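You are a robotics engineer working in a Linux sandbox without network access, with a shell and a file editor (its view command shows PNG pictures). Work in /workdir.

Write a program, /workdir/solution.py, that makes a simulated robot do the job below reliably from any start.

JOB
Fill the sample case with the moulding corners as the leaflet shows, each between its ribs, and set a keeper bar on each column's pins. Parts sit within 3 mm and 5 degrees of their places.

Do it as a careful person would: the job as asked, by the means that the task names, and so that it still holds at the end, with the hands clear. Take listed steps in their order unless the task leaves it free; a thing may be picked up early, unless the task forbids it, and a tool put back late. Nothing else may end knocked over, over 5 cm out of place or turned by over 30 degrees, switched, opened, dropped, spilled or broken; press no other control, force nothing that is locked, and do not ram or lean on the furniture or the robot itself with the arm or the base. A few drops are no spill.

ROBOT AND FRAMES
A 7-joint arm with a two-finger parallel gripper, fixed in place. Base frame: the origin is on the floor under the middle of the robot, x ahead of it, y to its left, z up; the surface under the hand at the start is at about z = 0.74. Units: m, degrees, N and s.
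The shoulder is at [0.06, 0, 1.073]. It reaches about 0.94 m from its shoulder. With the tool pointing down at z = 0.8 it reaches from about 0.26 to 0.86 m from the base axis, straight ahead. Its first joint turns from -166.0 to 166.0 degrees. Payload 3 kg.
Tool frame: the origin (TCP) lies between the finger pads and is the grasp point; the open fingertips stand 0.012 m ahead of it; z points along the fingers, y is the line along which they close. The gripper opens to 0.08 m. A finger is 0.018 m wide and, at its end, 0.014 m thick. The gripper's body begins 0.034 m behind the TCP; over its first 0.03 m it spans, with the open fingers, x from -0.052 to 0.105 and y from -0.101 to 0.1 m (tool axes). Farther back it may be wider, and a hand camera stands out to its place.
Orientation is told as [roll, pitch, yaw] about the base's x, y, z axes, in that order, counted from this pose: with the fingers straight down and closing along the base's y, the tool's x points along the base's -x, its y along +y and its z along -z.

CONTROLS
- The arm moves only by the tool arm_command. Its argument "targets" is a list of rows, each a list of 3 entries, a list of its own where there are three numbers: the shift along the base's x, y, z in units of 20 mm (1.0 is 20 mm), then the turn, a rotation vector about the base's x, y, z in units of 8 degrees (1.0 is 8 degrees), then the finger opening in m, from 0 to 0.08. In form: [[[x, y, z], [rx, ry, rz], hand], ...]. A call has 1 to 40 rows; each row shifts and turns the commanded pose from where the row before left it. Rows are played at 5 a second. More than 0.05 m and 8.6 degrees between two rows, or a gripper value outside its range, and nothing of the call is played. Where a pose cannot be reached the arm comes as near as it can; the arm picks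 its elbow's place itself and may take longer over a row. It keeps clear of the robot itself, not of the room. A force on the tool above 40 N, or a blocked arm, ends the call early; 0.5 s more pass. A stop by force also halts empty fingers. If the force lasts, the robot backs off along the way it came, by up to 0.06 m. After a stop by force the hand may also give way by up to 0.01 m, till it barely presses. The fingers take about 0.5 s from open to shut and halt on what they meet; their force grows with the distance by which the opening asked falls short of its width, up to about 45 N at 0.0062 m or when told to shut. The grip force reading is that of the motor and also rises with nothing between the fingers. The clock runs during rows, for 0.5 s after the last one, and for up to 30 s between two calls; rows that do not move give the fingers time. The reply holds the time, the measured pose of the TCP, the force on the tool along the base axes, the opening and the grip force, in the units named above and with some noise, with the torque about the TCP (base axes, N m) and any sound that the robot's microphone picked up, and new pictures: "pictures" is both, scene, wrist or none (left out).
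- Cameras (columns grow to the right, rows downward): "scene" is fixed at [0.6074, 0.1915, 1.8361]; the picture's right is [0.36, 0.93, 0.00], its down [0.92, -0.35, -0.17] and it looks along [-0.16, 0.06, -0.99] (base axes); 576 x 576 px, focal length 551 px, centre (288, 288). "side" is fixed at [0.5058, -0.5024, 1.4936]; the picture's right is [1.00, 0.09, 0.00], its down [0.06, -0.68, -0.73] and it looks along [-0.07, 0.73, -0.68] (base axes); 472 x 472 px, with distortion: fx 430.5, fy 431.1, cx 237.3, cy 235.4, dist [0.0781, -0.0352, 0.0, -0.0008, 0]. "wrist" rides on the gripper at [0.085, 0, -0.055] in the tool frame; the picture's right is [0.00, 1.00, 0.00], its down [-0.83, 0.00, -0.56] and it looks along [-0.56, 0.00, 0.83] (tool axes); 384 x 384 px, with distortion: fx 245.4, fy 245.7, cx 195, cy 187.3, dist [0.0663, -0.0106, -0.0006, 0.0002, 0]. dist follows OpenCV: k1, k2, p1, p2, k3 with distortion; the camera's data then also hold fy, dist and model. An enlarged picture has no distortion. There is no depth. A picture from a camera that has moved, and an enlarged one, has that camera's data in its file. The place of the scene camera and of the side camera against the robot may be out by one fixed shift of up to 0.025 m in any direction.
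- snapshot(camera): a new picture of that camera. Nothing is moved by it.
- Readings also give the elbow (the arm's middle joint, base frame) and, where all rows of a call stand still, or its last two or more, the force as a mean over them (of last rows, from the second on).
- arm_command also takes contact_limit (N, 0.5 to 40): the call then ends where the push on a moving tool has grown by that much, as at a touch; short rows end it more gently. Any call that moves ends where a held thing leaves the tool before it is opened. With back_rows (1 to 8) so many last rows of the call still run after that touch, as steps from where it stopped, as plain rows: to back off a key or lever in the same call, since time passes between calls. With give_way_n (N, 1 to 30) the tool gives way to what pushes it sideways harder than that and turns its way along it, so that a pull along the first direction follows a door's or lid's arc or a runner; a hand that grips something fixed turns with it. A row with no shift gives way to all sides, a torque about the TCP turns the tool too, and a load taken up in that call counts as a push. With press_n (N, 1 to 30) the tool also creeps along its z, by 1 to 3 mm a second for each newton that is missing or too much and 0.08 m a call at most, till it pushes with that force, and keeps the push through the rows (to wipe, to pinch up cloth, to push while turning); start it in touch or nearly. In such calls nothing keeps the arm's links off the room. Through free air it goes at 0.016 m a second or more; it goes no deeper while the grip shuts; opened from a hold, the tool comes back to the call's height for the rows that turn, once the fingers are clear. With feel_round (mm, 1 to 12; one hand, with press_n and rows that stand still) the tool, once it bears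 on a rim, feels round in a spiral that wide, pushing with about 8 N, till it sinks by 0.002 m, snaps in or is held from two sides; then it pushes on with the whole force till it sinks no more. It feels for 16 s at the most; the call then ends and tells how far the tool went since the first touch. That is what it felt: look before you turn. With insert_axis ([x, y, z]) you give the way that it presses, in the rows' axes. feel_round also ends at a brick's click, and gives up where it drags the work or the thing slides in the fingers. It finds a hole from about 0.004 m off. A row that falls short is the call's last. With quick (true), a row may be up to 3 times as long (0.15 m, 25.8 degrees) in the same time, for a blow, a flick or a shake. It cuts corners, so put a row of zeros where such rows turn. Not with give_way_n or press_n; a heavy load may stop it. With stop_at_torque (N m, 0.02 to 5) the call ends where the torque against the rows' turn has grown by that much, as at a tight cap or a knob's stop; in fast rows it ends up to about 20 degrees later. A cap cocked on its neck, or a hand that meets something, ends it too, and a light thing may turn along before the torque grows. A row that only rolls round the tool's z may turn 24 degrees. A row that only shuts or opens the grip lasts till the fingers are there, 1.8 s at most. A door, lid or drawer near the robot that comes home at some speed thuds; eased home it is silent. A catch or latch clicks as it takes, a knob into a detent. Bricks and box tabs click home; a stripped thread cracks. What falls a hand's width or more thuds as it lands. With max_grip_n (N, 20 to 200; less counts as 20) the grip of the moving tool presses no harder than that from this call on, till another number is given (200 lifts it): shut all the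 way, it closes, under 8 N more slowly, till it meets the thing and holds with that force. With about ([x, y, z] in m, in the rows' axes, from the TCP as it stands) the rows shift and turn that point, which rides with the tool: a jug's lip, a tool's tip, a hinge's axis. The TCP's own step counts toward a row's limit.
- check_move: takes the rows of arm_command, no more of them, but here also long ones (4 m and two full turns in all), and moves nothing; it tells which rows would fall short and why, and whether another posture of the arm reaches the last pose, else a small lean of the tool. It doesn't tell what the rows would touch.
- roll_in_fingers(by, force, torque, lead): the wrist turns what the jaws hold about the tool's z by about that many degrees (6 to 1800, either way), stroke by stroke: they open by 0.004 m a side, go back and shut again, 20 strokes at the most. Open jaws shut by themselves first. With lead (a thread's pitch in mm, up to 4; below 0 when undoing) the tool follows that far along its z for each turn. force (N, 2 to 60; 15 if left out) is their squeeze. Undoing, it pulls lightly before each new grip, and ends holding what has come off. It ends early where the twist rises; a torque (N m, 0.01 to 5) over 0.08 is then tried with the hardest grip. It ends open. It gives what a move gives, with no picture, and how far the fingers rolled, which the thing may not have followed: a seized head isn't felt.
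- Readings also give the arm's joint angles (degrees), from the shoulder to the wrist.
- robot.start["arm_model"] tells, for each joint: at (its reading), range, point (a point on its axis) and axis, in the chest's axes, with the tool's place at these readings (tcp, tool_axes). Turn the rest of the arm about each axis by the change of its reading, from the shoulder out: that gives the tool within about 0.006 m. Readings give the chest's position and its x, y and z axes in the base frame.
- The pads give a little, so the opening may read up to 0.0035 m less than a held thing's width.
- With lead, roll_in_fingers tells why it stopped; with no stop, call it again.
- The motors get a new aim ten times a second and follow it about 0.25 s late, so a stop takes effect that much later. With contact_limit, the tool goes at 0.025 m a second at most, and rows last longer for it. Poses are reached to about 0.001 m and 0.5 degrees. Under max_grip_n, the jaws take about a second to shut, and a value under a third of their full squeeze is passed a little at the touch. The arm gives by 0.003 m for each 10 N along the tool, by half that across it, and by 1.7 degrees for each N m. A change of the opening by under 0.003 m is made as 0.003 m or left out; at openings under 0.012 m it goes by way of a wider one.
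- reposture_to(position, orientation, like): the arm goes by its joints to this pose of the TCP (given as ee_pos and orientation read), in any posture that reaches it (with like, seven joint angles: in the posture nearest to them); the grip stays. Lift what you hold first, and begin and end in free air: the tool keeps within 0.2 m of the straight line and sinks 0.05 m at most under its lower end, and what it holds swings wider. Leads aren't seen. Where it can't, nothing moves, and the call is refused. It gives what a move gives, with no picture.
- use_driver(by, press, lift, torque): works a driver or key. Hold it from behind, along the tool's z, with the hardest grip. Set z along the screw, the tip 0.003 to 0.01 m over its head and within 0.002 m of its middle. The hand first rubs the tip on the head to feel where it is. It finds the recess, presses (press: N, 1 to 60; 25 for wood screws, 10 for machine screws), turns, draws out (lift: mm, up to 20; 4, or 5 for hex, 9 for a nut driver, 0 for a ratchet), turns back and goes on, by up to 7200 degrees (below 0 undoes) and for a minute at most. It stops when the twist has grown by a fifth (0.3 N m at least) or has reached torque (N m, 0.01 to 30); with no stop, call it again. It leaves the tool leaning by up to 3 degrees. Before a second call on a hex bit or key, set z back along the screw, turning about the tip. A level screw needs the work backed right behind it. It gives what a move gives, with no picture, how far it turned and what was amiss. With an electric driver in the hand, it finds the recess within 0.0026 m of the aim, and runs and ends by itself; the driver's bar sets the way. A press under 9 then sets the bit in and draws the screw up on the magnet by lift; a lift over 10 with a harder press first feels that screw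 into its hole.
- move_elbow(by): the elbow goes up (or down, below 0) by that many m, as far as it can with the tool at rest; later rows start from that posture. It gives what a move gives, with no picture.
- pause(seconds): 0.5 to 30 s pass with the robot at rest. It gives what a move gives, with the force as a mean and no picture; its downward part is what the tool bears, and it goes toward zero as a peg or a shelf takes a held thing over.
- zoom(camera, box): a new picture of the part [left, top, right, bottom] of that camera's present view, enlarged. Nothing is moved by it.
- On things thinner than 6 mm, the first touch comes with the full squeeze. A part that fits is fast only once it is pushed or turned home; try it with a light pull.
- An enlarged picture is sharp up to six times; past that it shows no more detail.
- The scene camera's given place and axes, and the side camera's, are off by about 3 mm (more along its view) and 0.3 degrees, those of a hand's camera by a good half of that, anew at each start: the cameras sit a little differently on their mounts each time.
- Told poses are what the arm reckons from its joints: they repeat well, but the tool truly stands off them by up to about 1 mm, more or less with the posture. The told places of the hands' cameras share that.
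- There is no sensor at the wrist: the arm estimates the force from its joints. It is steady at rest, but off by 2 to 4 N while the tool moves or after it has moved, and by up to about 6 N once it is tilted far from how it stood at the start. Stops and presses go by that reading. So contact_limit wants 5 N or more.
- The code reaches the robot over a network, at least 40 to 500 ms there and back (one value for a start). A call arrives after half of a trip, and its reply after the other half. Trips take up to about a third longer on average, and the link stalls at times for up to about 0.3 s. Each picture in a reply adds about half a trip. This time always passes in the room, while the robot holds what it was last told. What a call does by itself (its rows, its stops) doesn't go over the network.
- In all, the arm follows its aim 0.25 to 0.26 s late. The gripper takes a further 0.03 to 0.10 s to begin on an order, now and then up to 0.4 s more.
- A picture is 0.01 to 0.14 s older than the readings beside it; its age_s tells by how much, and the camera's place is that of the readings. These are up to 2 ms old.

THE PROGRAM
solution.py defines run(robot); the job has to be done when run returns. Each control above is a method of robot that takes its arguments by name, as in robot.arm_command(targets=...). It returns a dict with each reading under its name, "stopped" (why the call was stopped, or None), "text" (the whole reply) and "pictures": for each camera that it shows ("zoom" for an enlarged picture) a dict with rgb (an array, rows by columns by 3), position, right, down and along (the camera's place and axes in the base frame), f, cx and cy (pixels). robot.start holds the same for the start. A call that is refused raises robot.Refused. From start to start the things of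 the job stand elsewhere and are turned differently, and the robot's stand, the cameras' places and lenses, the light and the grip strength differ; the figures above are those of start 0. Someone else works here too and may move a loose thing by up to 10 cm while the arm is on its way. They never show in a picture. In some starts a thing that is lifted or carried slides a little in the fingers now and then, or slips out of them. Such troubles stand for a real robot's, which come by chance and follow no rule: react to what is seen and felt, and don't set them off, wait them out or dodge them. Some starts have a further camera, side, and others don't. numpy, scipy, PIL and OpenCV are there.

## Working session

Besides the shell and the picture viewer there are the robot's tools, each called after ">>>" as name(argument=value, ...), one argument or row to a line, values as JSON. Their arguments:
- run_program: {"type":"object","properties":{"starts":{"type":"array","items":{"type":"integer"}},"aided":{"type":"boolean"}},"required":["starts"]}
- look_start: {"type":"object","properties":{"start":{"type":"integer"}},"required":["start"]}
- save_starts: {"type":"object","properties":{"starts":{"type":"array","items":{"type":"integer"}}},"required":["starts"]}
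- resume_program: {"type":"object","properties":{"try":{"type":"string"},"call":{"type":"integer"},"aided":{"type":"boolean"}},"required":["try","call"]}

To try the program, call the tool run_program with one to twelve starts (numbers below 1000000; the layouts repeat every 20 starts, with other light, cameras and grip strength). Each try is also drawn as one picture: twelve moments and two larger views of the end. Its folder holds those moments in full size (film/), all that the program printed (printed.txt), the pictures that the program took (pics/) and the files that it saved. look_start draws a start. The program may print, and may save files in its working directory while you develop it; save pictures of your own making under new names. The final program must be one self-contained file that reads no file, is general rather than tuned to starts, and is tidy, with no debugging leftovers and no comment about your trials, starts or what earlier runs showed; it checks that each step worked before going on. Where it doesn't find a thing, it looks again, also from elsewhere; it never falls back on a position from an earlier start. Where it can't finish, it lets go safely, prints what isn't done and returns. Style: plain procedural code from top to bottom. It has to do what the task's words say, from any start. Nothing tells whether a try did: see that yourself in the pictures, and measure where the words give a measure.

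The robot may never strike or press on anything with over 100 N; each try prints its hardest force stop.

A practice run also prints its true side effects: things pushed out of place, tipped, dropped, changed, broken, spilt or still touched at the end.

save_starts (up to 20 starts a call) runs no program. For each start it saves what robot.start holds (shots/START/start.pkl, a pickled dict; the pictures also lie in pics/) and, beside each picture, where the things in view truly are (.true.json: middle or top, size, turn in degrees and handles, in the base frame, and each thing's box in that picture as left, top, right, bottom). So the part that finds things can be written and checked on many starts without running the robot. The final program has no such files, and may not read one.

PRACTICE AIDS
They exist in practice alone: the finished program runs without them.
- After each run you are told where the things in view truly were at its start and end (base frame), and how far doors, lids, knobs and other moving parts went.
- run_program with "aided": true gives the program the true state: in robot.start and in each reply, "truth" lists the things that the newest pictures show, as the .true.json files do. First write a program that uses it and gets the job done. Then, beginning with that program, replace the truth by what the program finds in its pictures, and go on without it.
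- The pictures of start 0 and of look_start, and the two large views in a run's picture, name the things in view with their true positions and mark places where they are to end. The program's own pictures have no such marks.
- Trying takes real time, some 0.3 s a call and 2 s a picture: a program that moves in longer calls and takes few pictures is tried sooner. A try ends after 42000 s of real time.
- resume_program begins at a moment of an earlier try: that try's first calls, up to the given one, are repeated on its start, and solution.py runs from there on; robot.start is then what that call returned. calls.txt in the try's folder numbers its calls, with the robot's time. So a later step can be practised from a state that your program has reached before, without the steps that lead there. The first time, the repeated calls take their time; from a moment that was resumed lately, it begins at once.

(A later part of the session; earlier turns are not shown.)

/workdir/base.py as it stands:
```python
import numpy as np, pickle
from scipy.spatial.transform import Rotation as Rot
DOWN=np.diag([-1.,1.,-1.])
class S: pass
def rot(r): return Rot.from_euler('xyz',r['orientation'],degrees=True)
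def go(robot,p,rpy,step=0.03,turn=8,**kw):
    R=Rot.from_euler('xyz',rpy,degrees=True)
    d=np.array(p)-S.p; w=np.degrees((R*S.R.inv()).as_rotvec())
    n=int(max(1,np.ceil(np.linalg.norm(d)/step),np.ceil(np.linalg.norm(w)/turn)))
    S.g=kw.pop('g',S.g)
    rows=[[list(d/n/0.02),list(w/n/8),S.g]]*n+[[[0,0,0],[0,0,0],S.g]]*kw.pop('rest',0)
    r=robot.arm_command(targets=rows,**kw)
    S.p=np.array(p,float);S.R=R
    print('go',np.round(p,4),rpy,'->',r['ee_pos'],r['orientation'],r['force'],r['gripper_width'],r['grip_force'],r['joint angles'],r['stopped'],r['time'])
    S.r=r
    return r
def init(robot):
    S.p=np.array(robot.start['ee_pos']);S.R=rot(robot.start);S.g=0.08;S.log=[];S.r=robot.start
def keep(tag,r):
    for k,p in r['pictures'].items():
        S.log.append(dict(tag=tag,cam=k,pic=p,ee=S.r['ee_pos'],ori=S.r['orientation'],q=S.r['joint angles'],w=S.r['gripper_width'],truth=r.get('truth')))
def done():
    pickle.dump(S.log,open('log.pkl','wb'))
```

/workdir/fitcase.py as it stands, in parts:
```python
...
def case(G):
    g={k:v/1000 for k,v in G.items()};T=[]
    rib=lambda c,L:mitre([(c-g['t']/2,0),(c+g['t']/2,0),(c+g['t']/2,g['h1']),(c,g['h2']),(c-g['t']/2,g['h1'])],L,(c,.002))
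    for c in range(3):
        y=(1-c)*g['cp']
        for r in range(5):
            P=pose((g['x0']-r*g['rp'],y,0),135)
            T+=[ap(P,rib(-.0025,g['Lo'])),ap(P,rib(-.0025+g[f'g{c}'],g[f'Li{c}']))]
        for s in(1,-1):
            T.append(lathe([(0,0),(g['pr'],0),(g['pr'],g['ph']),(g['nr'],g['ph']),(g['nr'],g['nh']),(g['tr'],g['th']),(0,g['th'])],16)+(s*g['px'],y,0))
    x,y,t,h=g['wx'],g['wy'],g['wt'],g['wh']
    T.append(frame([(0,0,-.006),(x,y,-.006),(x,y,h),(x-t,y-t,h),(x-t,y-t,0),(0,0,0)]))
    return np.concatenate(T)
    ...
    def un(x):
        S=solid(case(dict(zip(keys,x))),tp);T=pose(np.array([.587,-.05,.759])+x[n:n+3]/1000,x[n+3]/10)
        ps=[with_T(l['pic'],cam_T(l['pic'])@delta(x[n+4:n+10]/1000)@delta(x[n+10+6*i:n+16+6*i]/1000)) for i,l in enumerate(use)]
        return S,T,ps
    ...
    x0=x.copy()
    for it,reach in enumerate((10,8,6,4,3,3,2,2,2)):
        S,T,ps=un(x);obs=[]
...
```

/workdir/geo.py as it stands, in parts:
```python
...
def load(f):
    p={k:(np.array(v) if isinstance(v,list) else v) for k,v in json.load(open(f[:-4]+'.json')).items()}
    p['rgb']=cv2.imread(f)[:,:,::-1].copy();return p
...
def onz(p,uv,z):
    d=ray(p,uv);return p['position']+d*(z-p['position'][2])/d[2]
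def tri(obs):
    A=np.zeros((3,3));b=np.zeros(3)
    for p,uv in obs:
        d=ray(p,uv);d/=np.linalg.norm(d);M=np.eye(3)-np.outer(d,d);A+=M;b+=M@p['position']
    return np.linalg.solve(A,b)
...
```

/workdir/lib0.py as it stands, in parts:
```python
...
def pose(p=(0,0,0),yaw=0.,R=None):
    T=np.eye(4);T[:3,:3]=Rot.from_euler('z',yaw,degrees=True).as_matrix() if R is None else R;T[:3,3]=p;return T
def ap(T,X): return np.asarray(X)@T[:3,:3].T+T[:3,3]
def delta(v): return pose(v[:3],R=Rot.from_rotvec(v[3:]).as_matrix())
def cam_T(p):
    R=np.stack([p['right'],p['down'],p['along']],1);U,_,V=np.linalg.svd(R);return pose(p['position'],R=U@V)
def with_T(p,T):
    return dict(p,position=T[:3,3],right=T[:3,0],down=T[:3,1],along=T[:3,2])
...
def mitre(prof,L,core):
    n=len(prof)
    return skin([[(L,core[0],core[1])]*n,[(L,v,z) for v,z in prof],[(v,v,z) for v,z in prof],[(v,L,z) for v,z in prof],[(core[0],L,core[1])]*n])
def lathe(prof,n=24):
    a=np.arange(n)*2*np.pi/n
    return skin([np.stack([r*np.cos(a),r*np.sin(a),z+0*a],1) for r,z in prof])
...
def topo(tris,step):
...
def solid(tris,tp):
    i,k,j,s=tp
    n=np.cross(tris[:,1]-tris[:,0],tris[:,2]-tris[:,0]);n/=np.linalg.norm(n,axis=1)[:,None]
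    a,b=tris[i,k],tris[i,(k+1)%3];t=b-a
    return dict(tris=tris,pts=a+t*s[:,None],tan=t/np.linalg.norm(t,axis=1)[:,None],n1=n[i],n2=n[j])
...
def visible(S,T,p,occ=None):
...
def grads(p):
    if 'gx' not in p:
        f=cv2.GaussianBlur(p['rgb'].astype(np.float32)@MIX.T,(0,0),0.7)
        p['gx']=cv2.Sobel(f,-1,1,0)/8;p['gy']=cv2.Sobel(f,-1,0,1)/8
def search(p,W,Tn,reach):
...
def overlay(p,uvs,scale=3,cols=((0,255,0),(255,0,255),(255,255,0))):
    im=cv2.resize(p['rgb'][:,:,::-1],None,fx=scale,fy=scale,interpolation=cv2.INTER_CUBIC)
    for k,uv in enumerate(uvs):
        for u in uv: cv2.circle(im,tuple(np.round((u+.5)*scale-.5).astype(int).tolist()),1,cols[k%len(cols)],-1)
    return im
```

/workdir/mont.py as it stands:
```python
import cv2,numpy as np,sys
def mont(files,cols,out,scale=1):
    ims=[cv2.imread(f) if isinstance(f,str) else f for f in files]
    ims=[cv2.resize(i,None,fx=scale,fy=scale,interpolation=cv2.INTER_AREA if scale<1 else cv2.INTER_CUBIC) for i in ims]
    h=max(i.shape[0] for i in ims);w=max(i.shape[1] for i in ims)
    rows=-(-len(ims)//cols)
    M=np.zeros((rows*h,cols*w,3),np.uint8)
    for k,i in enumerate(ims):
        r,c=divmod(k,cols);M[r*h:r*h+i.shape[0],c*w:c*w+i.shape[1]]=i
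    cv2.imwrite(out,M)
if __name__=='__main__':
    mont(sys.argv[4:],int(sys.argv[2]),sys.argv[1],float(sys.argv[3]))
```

View /workdir/v/a.png

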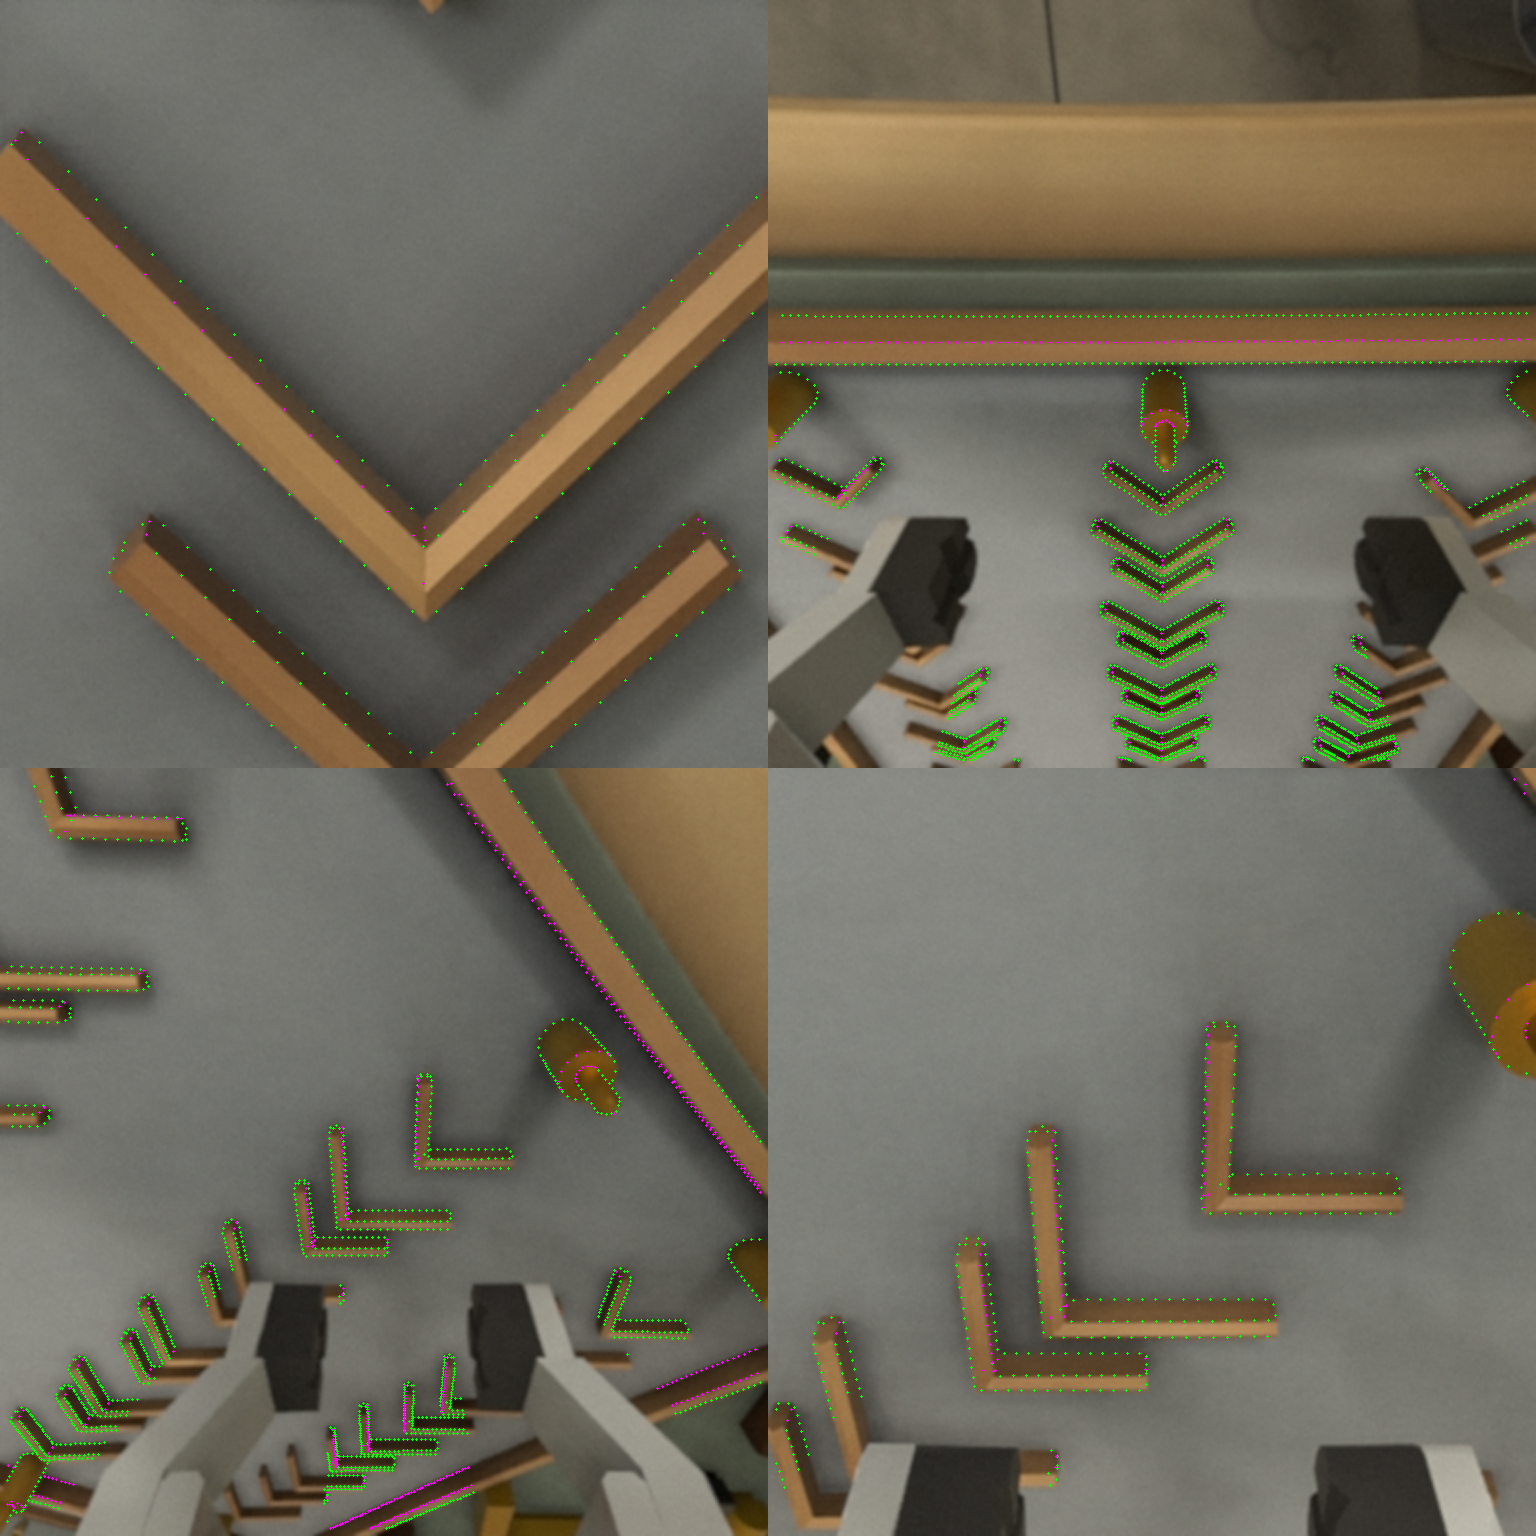

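```bash
cd /workdir; sed -i 's/^G0=.*/G0=dict(cp=100,rp=48,x0=123.6,t=3,h1=3.5,h2=5,Lo=30,g0=19,g1=23,g2=27,Li0=45,Li1=45,Li2=45,px=143,pr=6,ph=18,nr=2.5,nh=29,tr=1.4,th=32,wx=162,wy=158,wt=6,wh=8)/; s/(0,0,-.006),(x,y,-.006)/(0,0,-.010),(x,y,-.010)/; s/.587,-.05,.759/.587,-.05,.762/; s/enumerate((10,8,6,4,3,3,2,2,2))/enumerate((6,4,2,2,1.5,1.5,1.5,1))/' fitcase.py; python fitcase.py
cat base.py > solution.py; cat >> solution.py <<'E'
def project(p,X):
    d=np.asarray(X)-p['position'];z=d@p['along'];x=d@p['right']/z;y=d@p['down']/z
    return np.array([p['cx']+p['f']*x,p['cy']+p['f']*y])
def zoom(robot,r,X,h,tag):
    u,v=project(r['pictures']['wrist'],X)
    keep(tag,robot.zoom(camera='wrist',box=[int(u-h),int(v-h),int(u+h),int(v+h)]))
def run(robot):
    init(robot)
    def look(X,yaw,pitch,dist,h,tag):
        R=Rot.from_euler('xyz',[0,pitch,yaw],degrees=True).as_matrix()@DOWN
        p=np.array(X)-R@(np.array([.085,0,-.055])+dist*np.array([-.56,0,.83]))
        S.p=np.array(S.r['ee_pos']);S.R=rot(S.r)
        r=go(robot,p,[0,pitch,yaw],pictures='wrist',rest=2);keep(tag,r);zoom(robot,r,X,h,tag+'z')
    go(robot,[0.5,0.2,0.9],[0,0,0])
    look([.63,.173,.76],45,-20,.17,80,'flat')
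    look([.63,.173,.76],-45,10,.15,90,'flat')
    look([.549,.278,.76],-45,-20,.17,80,'round')
    look([.549,.278,.76],30,15,.15,90,'round')
    look([.627,.278,.76],45,-20,.17,80,'step')
    look([.627,.278,.76],-30,15,.15,90,'step')
    look([.444,.362,.76],0,20,.14,35,'bar')
    look([.730,.362,.76],30,0,.15,35,'bar')
    look([.730,.05,.78],0,-20,.17,35,'pin')
    look([.444,.05,.78],0,20,.15,35,'pin')
    S.p=np.array(S.r['ee_pos']);S.R=rot(S.r)
    go(robot,[0.55,0.0,0.85],[0,0,0],rest=2)
    print('zero rows')
    for i in range(3): go(robot,[0.55,0.0,0.85],[0,0,0])
    print('small steps')
    for i in range(1,6): go(robot,[0.55+0.0003*i,0.0,0.85],[0,0,0])
    for i in range(1,6): go(robot,[0.5515,0.0003*i,0.85],[0,0,0])
    for i in range(1,6): go(robot,[0.5515,0.0015,0.85],[0,0,0.1*i])
    for i in range(1,4): go(robot,[0.5515,0.0015,0.85-.001*i],[0,0,0.5])
    print('closed loop')
    for tgt,y in (([0.6,-0.1,0.83],45),([0.6,-0.1,0.81],45),([0.5,0.05,0.83],-45),([0.5,0.05,0.81],-45)):
      for i in range(3):
        S.p=np.array(S.r['ee_pos']);S.R=rot(S.r)
        go(robot,tgt,[0,0,y],rest=1)
    done()
E
```

```text
[ 0.49027997 -0.04827325  0.76529303]
6 1.247 [-0.28  0.22 -0.93 -0.46 -1.24 -1.29  1.03 -4.87  1.27  2.77]
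4 0.516 [-0.08  0.3  -0.7  -0.07 -1.6  -0.93  0.76 -4.55  1.93  2.15]
2 0.376 [-0.02  0.39 -0.37  0.37 -1.78 -0.24  0.4  -2.62  2.63  1.2 ]
2 0.289 [-0.01  0.37 -0.13  0.26 -1.79  0.21  0.23 -1.79  2.48  1.3 ]
1.5 0.22 [-0.04  0.37 -0.08  0.25 -1.8   0.25  0.19 -1.72  2.51  1.28]
1.5 0.216 [-0.04  0.37 -0.08  0.25 -1.8   0.25  0.2  -1.73  2.51  1.28]
1.5 0.215 [-0.04  0.37 -0.09  0.25 -1.8   0.24  0.2  -1.74  2.51  1.27]
1 0.215 [-0.06  0.38 -0.03  0.26 -1.81  0.29  0.17 -1.62  2.57  1.24]
{'cp': 99.88, 'rp': 47.89, 'x0': 123.57, 't': 3.12, 'h1': 4.89, 'h2': 6.06, 'Lo': 29.66, 'g0': 18.7, 'g1': 22.75, 'g2': 26.7, 'Li0': 44.48, 'Li1': 44.7, 'Li2': 44.66, 'px': 142.7, 'pr': 5.76, 'ph': 17.51, 'nr': 2.34, 'nh': 28.43, 'tr': 1.93, 'th': 29.83, 'wx': 161.68, 'wy': 157.88, 'wt': 6.25, 'wh': 7.53}
[[ 0.06 -0.09  0.06  0.22  0.14  0.06]
 [ 0.01  0.01 -0.04 -0.07 -0.    0.02]
 [ 0.    0.07 -0.1  -0.14  0.01 -0.02]
 [-0.02  0.04  0.01 -0.05 -0.03 -0.01]
 [-0.02  0.13 -0.03 -0.23 -0.02 -0.01]
 [-0.   -0.04 -0.01  0.07 -0.01 -0.  ]
 [-0.   -0.08 -0.01  0.1  -0.    0.  ]
 [-0.04  0.01  0.02 -0.03 -0.1   0.01]
 [-0.01  0.01 -0.01 -0.02 -0.02  0.  ]
 [ 0.02  0.1  -0.07 -0.21  0.04  0.01]
 [ 0.05 -0.06  0.06  0.18  0.15 -0.03]
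 [ 0.01 -0.01  0.05  0.01  0.   -0.01]
 [-0.05 -0.08  0.06  0.18 -0.13 -0.02]]
```

>>> run_program(
  starts=[18],
)

```text
start 18: the program ran to its end; ended at 83 s after 55 calls; force stops 0; side effects: none; picture: runs/005_start18/film.png
truly, at the start (base frame, m): flat black corner sample middle [0.55, 0.173, 0.76], turned -90.0 degrees; flat white corner sample middle [0.468, -0.273, 0.76], turned 90.0 degrees; flat gold corner sample middle [0.63, 0.173, 0.76], turned -90.0 degrees; flat red corner sample middle [0.55, -0.273, 0.76], turned -90.0 degrees; flat brown corner sample middle [0.71, 0.278, 0.76], turned -90.0 degrees; keeper bar middle [0.587, 0.362, 0.757], turned -90.0 degrees; round red corner sample middle [0.629, -0.378, 0.76], turned 90.0 degrees; round brown corner sample middle [0.469, 0.173, 0.76], turned -90.0 degrees; round black corner sample middle [0.709, -0.273, 0.76], turned -90.0 degrees; round gold corner sample middle [0.549, 0.278, 0.76], turned -90.0 degrees; round white corner sample middle [0.469, -0.378, 0.76], turned 90.0 degrees; keeper bar middle [0.587, -0.448, 0.757], turned -90.0 degrees; stepped white corner sample middle [0.627, 0.278, 0.76], turned -90.0 degrees; stepped gold corner sample middle [0.547, -0.378, 0.76], turned -90.0 degrees; stepped brown corner sample middle [0.707, 0.173, 0.76], turned -90.0 degrees; stepped black corner sample middle [0.471, 0.278, 0.76], turned 90.0 degrees
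truly, at the end (base frame, m): flat black corner sample middle [0.55, 0.173, 0.76], turned -90.0 degrees; flat white corner sample middle [0.468, -0.273, 0.76], turned 90.0 degrees; flat gold corner sample middle [0.63, 0.173, 0.76], turned -90.0 degrees; flat red corner sample middle [0.55, -0.273, 0.76], turned -90.0 degrees; flat brown corner sample middle [0.71, 0.278, 0.76], turned -90.0 degrees; keeper bar middle [0.587, 0.362, 0.757], turned -90.0 degrees; round red corner sample middle [0.629, -0.378, 0.76], turned 90.0 degrees; round brown corner sample middle [0.469, 0.173, 0.76], turned -90.0 degrees; round black corner sample middle [0.709, -0.273, 0.76], turned -90.0 degrees; round gold corner sample middle [0.549, 0.278, 0.76], turned -90.0 degrees; round white corner sample middle [0.469, -0.378, 0.76], turned 90.0 degrees; keeper bar middle [0.587, -0.448, 0.757], turned -90.0 degrees; stepped white corner sample middle [0.627, 0.278, 0.76], turned -90.0 degrees; stepped gold corner sample middle [0.547, -0.378, 0.76], turned -90.0 degrees; stepped brown corner sample middle [0.707, 0.173, 0.76], turned -90.0 degrees; stepped black corner sample middle [0.471, 0.278, 0.76], turned 90.0 degrees
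0.8] 0.08 0.0 [28.3, 15.3, -26.5, 138.9, 14.4, 28.1, -10.6] None 61.0
go [0.5515 0.0015 0.849 ] [0, 0, 0.5] -> [0.5513, 0.0012, 0.8493] [0.0, 0.0, 0.4] [-1.9, -0.4, 0.5] 0.08 0.0 [28.2, 15.5, -26.4, 138.9, 14.6, 28.0, -10.7] None 62.0
go [0.5515 0.0015 0.848 ] [0, 0, 0.5] -> [0.5513, 0.0016, 0.8481] [0.0, 0.0, 0.5] [-1.6, 0.7, 0.0] 0.08 0.1 [30.9, 16.0, -28.8, 138.8, 16.4, 28.1, -12.0] None 63.1
go [0.5515 0.0015 0.847 ] [0, 0, 0.5] -> [0.5513, 0.0012, 0.8471] [0.0, 0.0, 0.4] [-2.4, 0.3, 0.1] 0.08 0.1 [30.8, 16.2, -28.7, 138.7, 16.5, 28.0, -12.1] None 64.2
closed loop
go [ 0.6  -0.1   0.83] [0, 0, 45] -> [0.6004, -0.0998, 0.829] [-0.1, -0.2, 44.8] [-1.3, 0.8, 0.3] 0.08 0.2 [9.3, 24.8, -18.7, 127.0, 15.8, 30.1, -66.3] None 66.4
go [ 0.6  -0.1   0.83] [0, 0, 45] -> [0.5995, -0.0996, 0.8305] [0.2, 0.1, 45.2] [-0.6, 1.4, 0.5] 0.08 0.0 [9.4, 24.6, -18.9, 126.9, 15.3, 30.8, -66.3] None 67.7
go [ 0.6  -0.1   0.83] [0, 0, 45] -> [0.6004, -0.1005, 0.8295] [-0.4, 0.1, 44.8] [-0.8, 1.8, 0.4] 0.08 0.0 [9.6, 24.8, -19.0, 127.0, 15.3, 30.0, -65.9] None 68.9
go [ 0.6  -0.1   0.81] [0, 0, 45] -> [0.5999, -0.0998, 0.8109] [0.3, 0.1, 44.8] [-1.0, 0.1, 0.3] 0.08 0.1 [8.3, 27.3, -17.5, 126.2, 16.9, 28.9, -67.1] None 70.2
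go [ 0.6  -0.1   0.81] [0, 0, 45] -> [0.5994, -0.0999, 0.8099] [0.0, -0.3, 45.3] [-0.8, -0.9, 0.7] 0.08 0.0 [8.0, 27.3, -17.1, 126.6, 17.2, 28.1, -67.9] None 71.5
go [ 0.6  -0.1   0.81] [0, 0, 45] -> [0.6008, -0.0997, 0.81] [-0.4, 0.1, 44.8] [-1.4, 0.9, -0.5] 0.08 0.1 [8.6, 27.4, -17.6, 126.5, 16.7, 27.9, -66.8] None 72.7
go [0.5  0.05 0.83] [0, 0, -45] -> [0.4997, 0.0499, 0.8301] [0.5, 0.2, -44.9] [-1.3, -1.2, -0.4] 0.08 0.0 [46.9, 14.4, -36.4, 147.5, 24.1, 22.4, 33.9] None 76.2
go [0.5  0.05 0.83] [0, 0, -45] -> [0.4998, 0.0498, 0.8301] [0.1, -0.1, -44.9] [-1.8, -0.1, 0.1] 0.08 0.2 [47.4, 14.5, -36.9, 147.5, 23.2, 22.3, 34.7] None 77.4
go [0.5  0.05 0.83] [0, 0, -45] -> [0.4999, 0.0498, 0.8301] [-0.2, 0.2, -44.9] [-2.1, -0.3, 1.0] 0.08 0.0 [47.4, 14.6, -37.0, 147.2, 22.9, 23.1, 34.9] None 78.7
go [0.5  0.05 0.81] [0, 0, -45] -> [0.4999, 0.0502, 0.8099] [0.0, 0.0, -45.3] [-1.6, 0.8, -0.5] 0.08 0.0 [44.2, 18.2, -32.5, 146.4, 28.8, 20.4, 31.1] None 80.0
go [0.5  0.05 0.81] [0, 0, -45] -> [0.5, 0.0502, 0.8101] [0.0, 0.0, -44.8] [-2.3, 0.3, 0.1] 0.08 0.1 [44.1, 18.1, -32.4, 146.4, 28.6, 20.4, 30.6] None 81.2
go [0.5  0.05 0.81] [0, 0, -45] -> [0.5, 0.0502, 0.8101] [0.0, 0.0, -44.8] [-2.4, 0.3, 0.1] 0.08 0.0 [44.1, 18.2, -32.4, 146.4, 28.6, 20.4, 30.6] None 82.5
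```

```bash
cd /workdir; cut -c1-220 runs/005_start18/printed.txt | head -34; python - <<'E'
import pickle,cv2
from mont import mont
L=pickle.load(open('runs/005_start18/log.pkl','rb'))
mont([l['pic']['rgb'][:,:,::-1].copy() for l in L[1::2]],4,'v/a.png',1.2)
E
```

```text
go [0.5 0.2 0.9] [0, 0, 0] -> [0.5004, 0.1994, 0.8998] [0.1, 0.1, 0.2] [-1.6, 0.5, -0.6] 0.08 0.0 [41.8, 5.8, -17.2, 140.5, 3.3, 34.0, 21.8] None 2.3
go [0.6024 0.1454 0.8374] [0, -20, 45] -> [0.6021, 0.1458, 0.8385] [0.1, -20.1, 44.7] [-0.5, 1.3, 1.1] 0.08 0.0 [5.1, 22.5, 12.3, 133.5, 36.1, 8.5, -64.0] None 5.0
go [0.6392 0.1638 0.8283] [0, 10, -45] -> [0.6392, 0.164, 0.8271] [0.1, 9.9, -45.0] [-1.6, -0.7, -1.0] 0.08 0.2 [36.0, 34.5, -23.1, 110.1, 30.3, 46.8, 38.4] None 9.4
go [0.5214 0.3056 0.8374] [0, -20, -45] -> [0.5214, 0.3059, 0.8374] [-0.4, -20.0, -44.9] [-2.0, 0.7, 0.8] 0.08 0.1 [83.6, 32.5, -45.0, 128.0, 5.1, 27.6, 84.0] None 12.8
go [0.5654 0.2875 0.8269] [0, 15, 30] -> [0.565, 0.2869, 0.8265] [0.1, 15.2, 30.0] [-1.1, 0.9, 0.4] 0.08 0.0 [43.0, 34.1, -14.5, 107.1, 9.9, 55.4, -6.8] None 16.9
go [0.5994 0.2504 0.8374] [0, -20, 45] -> [0.6003, 0.2499, 0.8373] [0.1, -19.9, 45.1] [-0.8, 0.3, -0.4] 0.08 0.0 [21.1, 26.1, 6.0, 128.2, 28.8, 8.0, -47.0] None 19.9
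go [0.6434 0.2685 0.8269] [0, 15, -30] -> [0.6431, 0.2691, 0.8274] [-0.1, 14.7, -30.1] [-1.2, 0.4, -0.3] 0.08 0.0 [39.1, 41.4, -19.7, 96.1, 29.5, 57.4, 34.1] None 24.1
go [0.4711 0.362  0.8153] [0, 20, 0] -> [0.4708, 0.3617, 0.8157] [0.0, 20.3, 0.0] [-1.6, -0.9, -0.8] 0.08 0.1 [50.2, 31.3, -12.5, 113.7, 23.5, 54.4, 21.6] None 27.5
go [0.7309 0.3625 0.8295] [0, 0, 30] -> [0.7307, 0.3628, 0.8295] [0.0, 0.0, 29.9] [-2.8, 0.1, 0.0] 0.08 0.2 [36.4, 57.1, -12.3, 66.9, 12.4, 57.2, -7.0] None 31.3
go [0.691  0.05   0.8574] [0, -20, 0] -> [0.6911, 0.0504, 0.8565] [-0.3, -20.3, 0.3] [0.1, 2.2, 1.6] 0.08 0.1 [24.1, 29.2, -17.0, 122.2, 24.4, 10.5, -12.8] None 35.5
go [0.4687 0.05   0.845 ] [0, 20, 0] -> [0.4688, 0.0506, 0.8452] [0.4, 20.1, 0.1] [0.4, -0.2, 0.0] 0.08 0.0 [33.6, 12.7, -26.7, 139.8, 10.9, 49.4, -2.1] None 39.1
go [0.55 0.   0.85] [0, 0, 0] -> [0.5497, -0.0005, 0.8506] [0.0, 0.0, -0.1] [-2.6, 1.6, 0.1] 0.08 0.0 [28.3, 15.1, -26.7, 139.2, 14.4, 28.1, -10.3] None 41.9
zero rows
go [0.55 0.   0.85] [0, 0, 0] -> [0.5497, -0.0004, 0.8506] [0.0, 0.0, 0.0] [-2.7, 1.6, 0.1] 0.08 0.0 [28.4, 15.1, -26.7, 139.2, 14.4, 28.1, -10.3] None 43.0
go [0.55 0.   0.85] [0, 0, 0] -> [0.5497, -0.0004, 0.8506] [0.0, 0.0, 0.0] [-2.7, 1.6, 0.0] 0.08 0.1 [28.4, 15.1, -26.7, 139.2, 14.4, 28.1, -10.3] None 44.0
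go [0.55 0.   0.85] [0, 0, 0] -> [0.5497, -0.0004, 0.8506] [0.0, 0.0, 0.0] [-2.5, 1.6, 0.0] 0.08 0.1 [28.4, 15.1, -26.7, 139.2, 14.4, 28.1, -10.3] None 45.1
small steps
go [0.5503 0.     0.85  ] [0, 0, 0] -> [0.5505, 0.0002, 0.8502] [0.0, 0.0, -0.1] [-1.9, -0.4, -0.3] 0.08 0.1 [28.3, 15.2, -26.6, 139.0, 14.5, 28.1, -10.2] None 46.1
go [0.5506 0.     0.85  ] [0, 0, 0] -> [0.5503, 0.0002, 0.8503] [0.0, 0.0, 0.0] [-1.7, -0.1, -0.6] 0.08 0.1 [28.3, 15.2, -26.6, 139.1, 14.5, 28.1, -10.3] None 47.2
go [0.5509 0.     0.85  ] [0, 0, 0] -> [0.5513, 0.0004, 0.8501] [0.0, 0.0, -0.1] [-1.8, 0.6, -0.5] 0.08 0.1 [28.3, 15.3, -26.6, 138.9, 14.5, 28.2, -10.3] None 48.2
go [0.5512 0.     0.85  ] [0, 0, 0] -> [0.5512, 0.0005, 0.8501] [0.0, 0.0, 0.0] [-1.8, 0.7, -0.6] 0.08 0.2 [28.3, 15.3, -26.6, 138.9, 14.5, 28.1, -10.3] None 49.3
go [0.5515 0.     0.85  ] [0, 0, 0] -> [0.5512, 0.0005, 0.8501] [0.0, 0.0, 0.0] [-1.8, 0.6, -0.7] 0.08 0.1 [28.3, 15.3, -26.6, 138.9, 14.5, 28.1, -10.3] None 50.4
go [5.515e-01 3.000e-04 8.500e-01] [0, 0, 0] -> [0.5512, 0.0005, 0.8501] [0.0, 0.0, 0.0] [-1.8, 0.5, -0.6] 0.08 0.0 [28.3, 15.3, -26.6, 138.9, 14.5, 28.1, -10.3] None 51.4
go [5.515e-01 6.000e-04 8.500e-01] [0, 0, 0] -> [0.5512, 0.0005, 0.8501] [0.0, 0.0, 0.0] [-1.8, 0.6, -0.7] 0.08 0.2 [28.3, 15.3, -26.6, 138.9, 14.5, 28.1, -10.3] None 52.5
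go [0.5515 0.0009 0.85  ] [0, 0, 0] -> [0.5512, 0.0013, 0.8501] [0.0, 0.0, 0.0] [-2.9, 0.1, -0.3] 0.08 0.1 [28.4, 15.3, -26.5, 138.9, 14.5, 28.1, -10.2] None 53.5
go [0.5515 0.0012 0.85  ] [0, 0, 0] -> [0.5512, 0.0012, 0.8501] [0.0, 0.0, 0.0] [-2.8, 0.2, -0.4] 0.08 0.1 [28.4, 15.3, -26.5, 138.9, 14.5, 28.1, -10.2] None 54.6
go [0.5515 0.0015 0.85  ] [0, 0, 0] -> [0.5512, 0.0012, 0.8501] [0.0, 0.0, 0.0] [-2.9, 0.1, -0.4] 0.08 0.1 [28.4, 15.3, -26.5, 138.9, 14.5, 28.1, -10.2] None 55.7
go [0.5515 0.0015 0.85  ] [0, 0, 0.1] -> [0.5512, 0.0012, 0.8501] [0.0, 0.0, 0.0] [-2.9, 0.1, -0.4] 0.08 0.0 [28.4, 15.3, -26.5, 138.9, 14.5, 28.1, -10.2] None 56.7
go [0.5515 0.0015 0.85  ] [0, 0, 0.2] -> [0.5512, 0.0012, 0.8501] [0.0, 0.0, 0.0] [-2.9, 0.1, -0.4] 0.08 0.0 [28.4, 15.3, -26.5, 138.9, 14.5, 28.1, -10.2] None 57.8
go [0.5515 0.0015 0.85  ] [0, 0, 0.30000000000000004] -> [0.5512, 0.0012, 0.8501] [0.0, 0.0, 0.0] [-2.9, 0.1, -0.4] 0.08 0.1 [28.4, 15.3, -26.5, 138.9, 14.5, 28.1, -10.2] None 58.9
go [0.5515 0.0015 0.85  ] [0, 0, 0.4] -> [0.5512, 0.0012, 0.8501] [0.0, 0.0, 0.0] [-2.8, 0.2, -0.4] 0.08 0.1 [28.4, 15.3, -26.5, 138.9, 14.5, 28.1, -10.2] None 59.9
go [0.5515 0.0015 0.85  ] [0, 0, 0.5] -> [0.5512, 0.0012, 0.85] [0.0, 0.0, 0.5] [-2.3, 0.4, -0.8] 0.08 0.0 [28.3, 15.3, -26.5, 138.9, 14.4, 28.1, -10.6] None 61.0
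go [0.5515 0.0015 0.849 ] [0, 0, 0.5] -> [0.5513, 0.0012, 0.8493] [0.0, 0.0, 0.4] [-1.9, -0.4, 0.5] 0.08 0.0 [28.2, 15.5, -26.4, 138.9, 14.6, 28.0, -10.7] None 62.0
go [0.5515 0.0015 0.848 ] [0, 0, 0.5] -> [0.5513, 0.0016, 0.8481] [0.0, 0.0, 0.5] [-1.6, 0.7, 0.0] 0.08 0.1 [30.9, 16.0, -28.8, 138.8, 16.4, 28.1, -12.0] None 63.1
```

View /workdir/v/a.png

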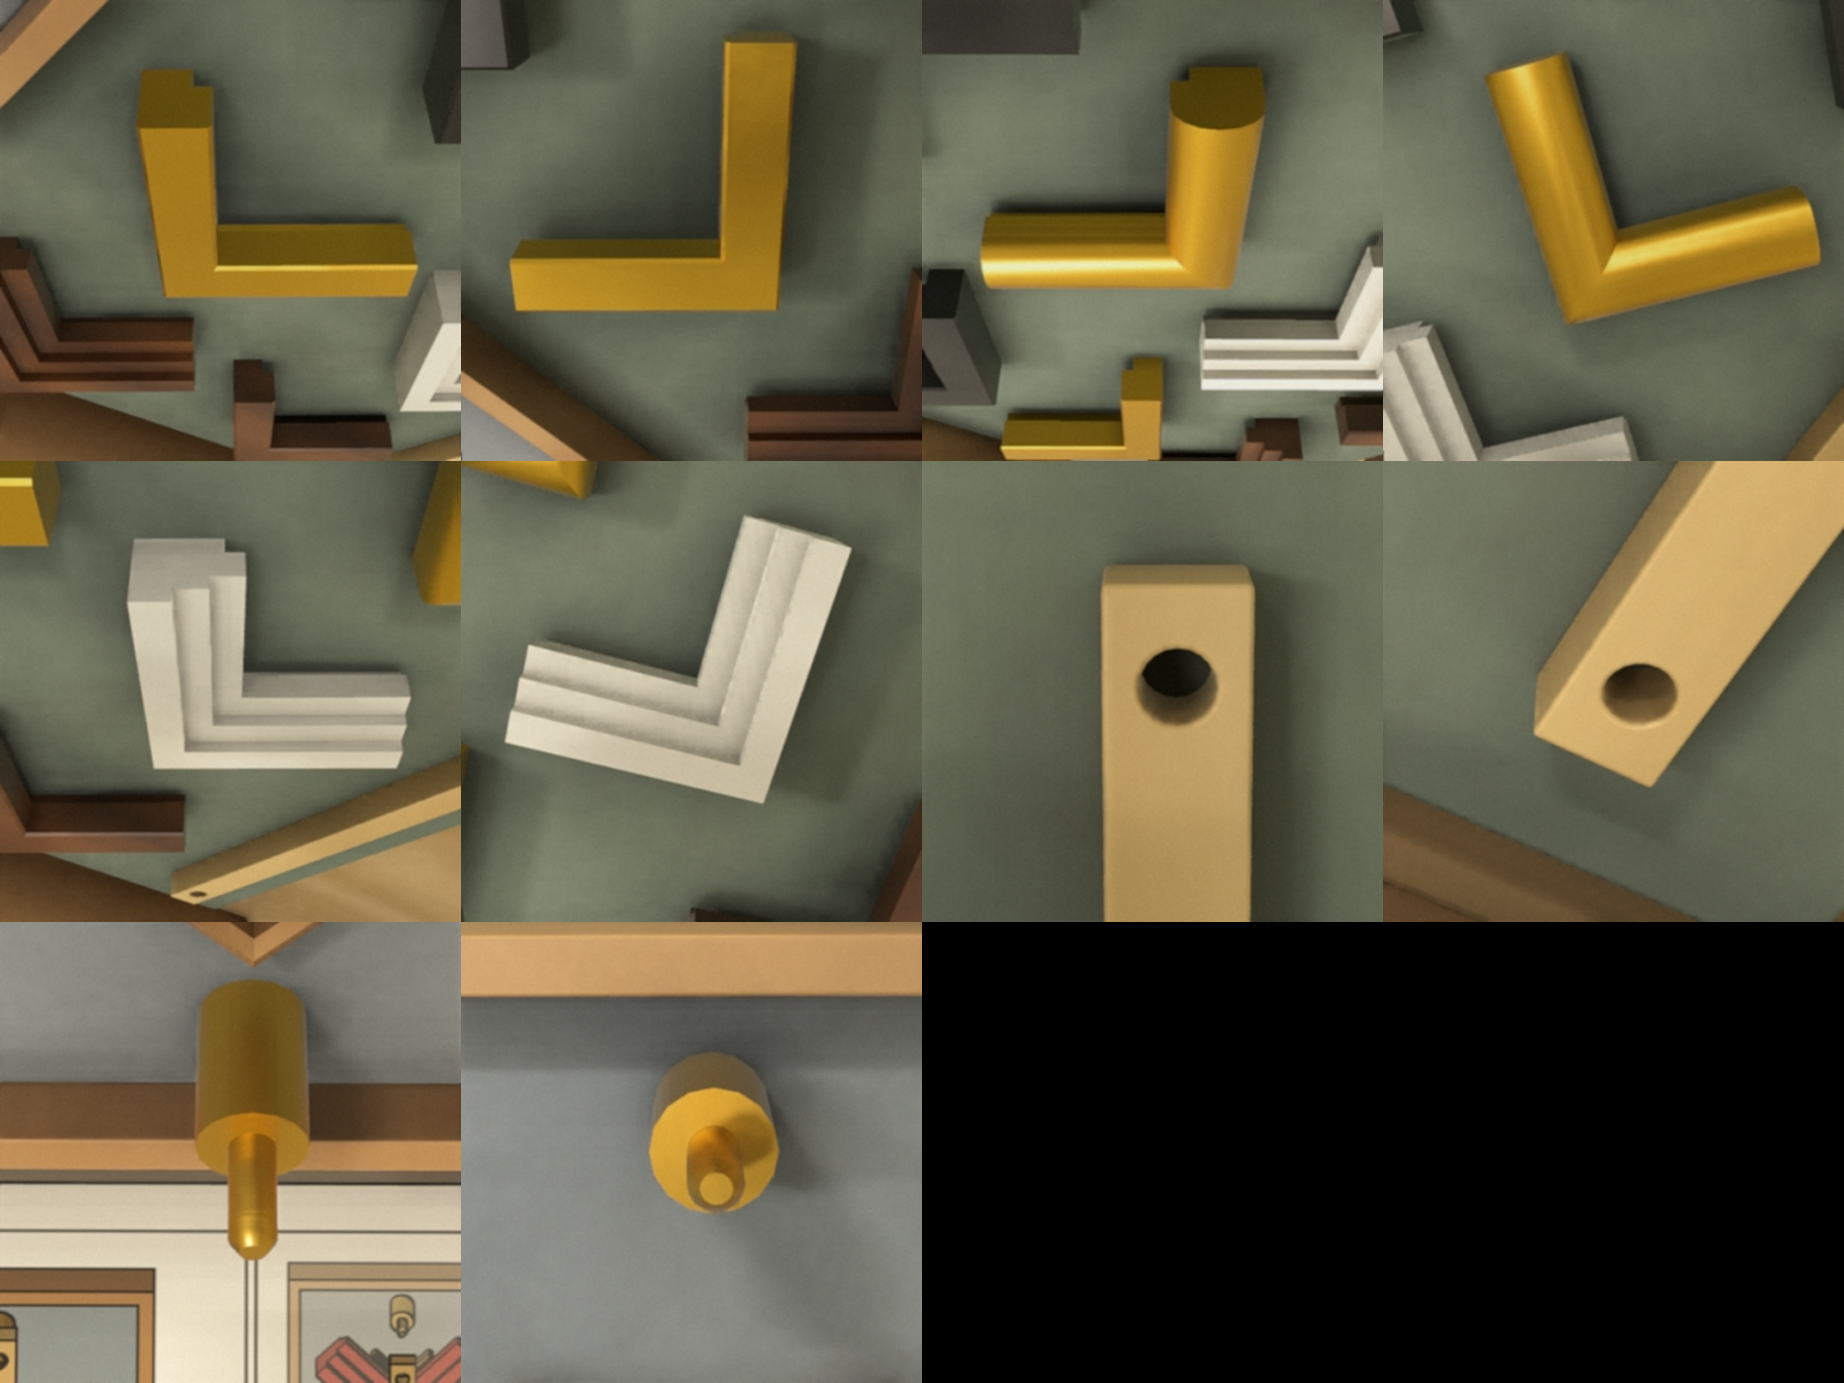

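```bash
cd /workdir; cat > fitparts.py <<'E'
from lib0 import *
import pickle,geo
from mont import mont
L=pickle.load(open('runs/005_start18/log.pkl','rb'))
CAL=delta(np.array([-1.8,.25,.2,-1.7,2.5,1.27])/1000)
for l in L: l['pic']=with_T(l['pic'],cam_T(l['pic'])@CAL);grads(l['pic'])
def flat(g): return mitre([(0,0),(g['w']-g['rw'],0),(g['w']-g['rw'],g['rh']),(g['w'],g['rh']),(g['w'],g['h']),(0,g['h'])],g['L'],(.003,.008))
def rnd(g): return mitre([(0,0),(g['w']-g['rw'],0),(g['w']-g['rw'],g['rh']),(g['w'],g['rh'])]+[(g['w']/2*(1+np.cos(a)),g['hs']+(g['h']-g['hs'])*np.sin(a)) for a in np.linspace(0,np.pi,9)],g['L'],(.003,.008))
def step(g): return mitre([(0,0),(g['w']-g['rw'],0),(g['w']-g['rw'],g['rh']),(g['w'],g['rh']),(g['w'],g['h1']),(g['v1'],g['h1']),(g['v1'],g['h2']),(g['v2'],g['h2']),(g['v2'],g['h']),(0,g['h'])],g['L'],(.003,.008))
def pin(g): return lathe([(0,0),(g['pr'],0),(g['pr'],g['ph']),(g['nr'],g['ph']),(g['nr'],g['nh']),(g['tr'],g['th']),(0,g['th'])],16)
ims=[]
for fn,G0,T0,ids in ((flat,dict(w=14,rw=4,rh=5,h=16,L=62),pose((.657,.173,.752),135),(1,3)),(rnd,dict(w=18,rw=4,rh=5,hs=10,h=17,L=62),pose((.577,.278,.752),135),(5,7)),(step,dict(w=22,rw=4,rh=5,h1=11,h2=14,v1=15,v2=8,h=17,L=62),pose((.657,.278,.752),135),(9,11)),(pin,dict(pr=6,ph=17.6,nr=2.5,nh=29,tr=1.3,th=31),pose((.730,.0504,.762)),(17,)),(pin,dict(pr=6,ph=17.6,nr=2.5,nh=29,tr=1.3,th=31),pose((.444,.0504,.762)),(19,))):
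    keys=list(G0);n=len(keys);x=np.array([G0[k] for k in keys]+[0]*4,float);x0=x.copy()
    mk=lambda x:fn(dict(zip(keys,x/1000)));tp=topo(mk(x),.001);ps=[L[i]['pic'] for i in ids]
    un=lambda x:(solid(mk(x),tp),T0@pose(x[n:n+3]/1000,x[n+3]))
    for it,reach in enumerate((6,4,4,3,3,2,2)):
        S,T=un(x);obs=[]
        for p in ps:
            idx,sil=visible(S,T,p);obs.append((idx,*search(p,ap(T,S['pts'][idx]),S['tan'][idx]@T[:3,:3].T,reach)))
        def res(x):
            S,T=un(x);return np.concatenate([((project(p,ap(T,S['pts'][i]))-uv)*nn).sum(1) for p,(i,uv,nn,w) in zip(ps,obs)])
        w0=np.concatenate([o[3] for o in obs]);r=res(x);J=np.stack([(res(x+0.01*e)-r)/0.01 for e in np.eye(len(x))],1)
        pr=np.array([300 if it<1 else .3]*n+[.01,.01,1000 if fn is pin else .01,1]);d=0*x
        for k in range(8):
            w=w0/(1+((r+J@d)/(reach/3))**2);d=-np.linalg.solve(J.T@(J*w[:,None])+np.diag(pr),J.T@(w*r)+pr*(x-x0))
        x=x+d
    print(fn.__name__,np.median(abs(r)).round(2),dict(zip(keys,x.round(2).tolist())),un(x)[1][:3,3].round(4),x[-1].round(2))
    S,T=un(x)
    for p in ps:
        idx,sil=visible(S,T,p);uv=project(p,ap(T,S['pts'][idx]));ims.append(overlay(p,[uv[sil],uv[~sil]],1.2))
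mont(ims,4,'v/a.png')
p=L[13]['pic'];q=lambda u,v:geo.onz(p,((u-922+.5)/1.2-.5,(v-461+.5)/1.2-.5),.762).round(4)
print(q(1102,585),q(1255,585),q(1135,687),q(1218,687),q(1177,648),q(1177,726))
p=L[15]['pic'];q=lambda u,v:geo.onz(p,((u-1383+.5)/1.2-.5,(v-461+.5)/1.2-.5),.762).round(4)
print(q(1533,734),q(1650,788),q(1602,694),q(1677,694),q(1640,663),q(1640,728))
# leaflet and box from scene+side
L=pickle.load(open('runs/004_start18/log.pkl','rb'));a=L[19]['pic'];b=L[22]['pic']
s=lambda u,v:((u-576)*472/576,(v-576)*472/576)
for nm,A,B in (('pin nr',(915,356),(838,928)),('pin fr',(918,203),(957,858)),('TL',(738,22),(956,646)),('TR',(1003,31),(1100,778)),('BR',(974,184),(1011,889)),('BL',(751,177),(891,763)),('boxTL',(616,65),(891,644)),('boxBL',(604,172),(824,679))):
    print(nm,geo.tri([(a,(A[0]-576,A[1])),(b,s(*B))]).round(3))
E
python fitparts.py
```

```text
flat 0.93 {'w': 13.73, 'rw': 3.93, 'rh': 2.96, 'h': 15.09, 'L': 61.98} [0.6565 0.1736 0.7516] 0.03
rnd 0.21 {'w': 17.72, 'rw': 3.72, 'rh': 2.88, 'hs': 10.51, 'h': 16.72, 'L': 61.81} [0.5764 0.2787 0.7517] -0.04
step 0.35 {'w': 22.13, 'rw': 4.15, 'rh': 3.27, 'h1': 10.42, 'h2': 13.7, 'v1': 15.12, 'v2': 8.23, 'h': 16.91, 'L': 62.02} [0.6567 0.2784 0.7518] -0.01
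pin 0.14 {'pr': 5.99, 'ph': 17.86, 'nr': 2.47, 'nh': 29.25, 'tr': 1.37, 'th': 30.82} [0.7292 0.0506 0.762 ] 0.05
pin 0.12 {'pr': 6.02, 'ph': 18.04, 'nr': 2.53, 'nh': 29.41, 'tr': 1.43, 'th': 31.08} [0.4441 0.0504 0.762 ] 0.31
[0.4347 0.3561 0.762 ] [0.4348 0.369  0.762 ] [0.4436 0.3588 0.762 ] [0.4436 0.3659 0.762 ] [0.4402 0.3624 0.762 ] [0.4471 0.3624 0.762 ]
[0.7376 0.3558 0.762 ] [0.7377 0.3685 0.762 ] [0.7305 0.3592 0.762 ] [0.7271 0.3651 0.762 ] [0.7259 0.3605 0.762 ] [0.7321 0.3641 0.762 ]
pin nr [ 0.454 -0.149  0.787]
pin fr [ 0.744 -0.149  0.783]
TL [0.955 0.165 1.004]
TR [ 0.95  -0.259  1.009]
BR [ 0.797 -0.259  0.761]
BL [0.816 0.187 0.708]
boxTL [1.009 0.46  0.78 ]
boxBL [0.794 0.457 0.772]
```

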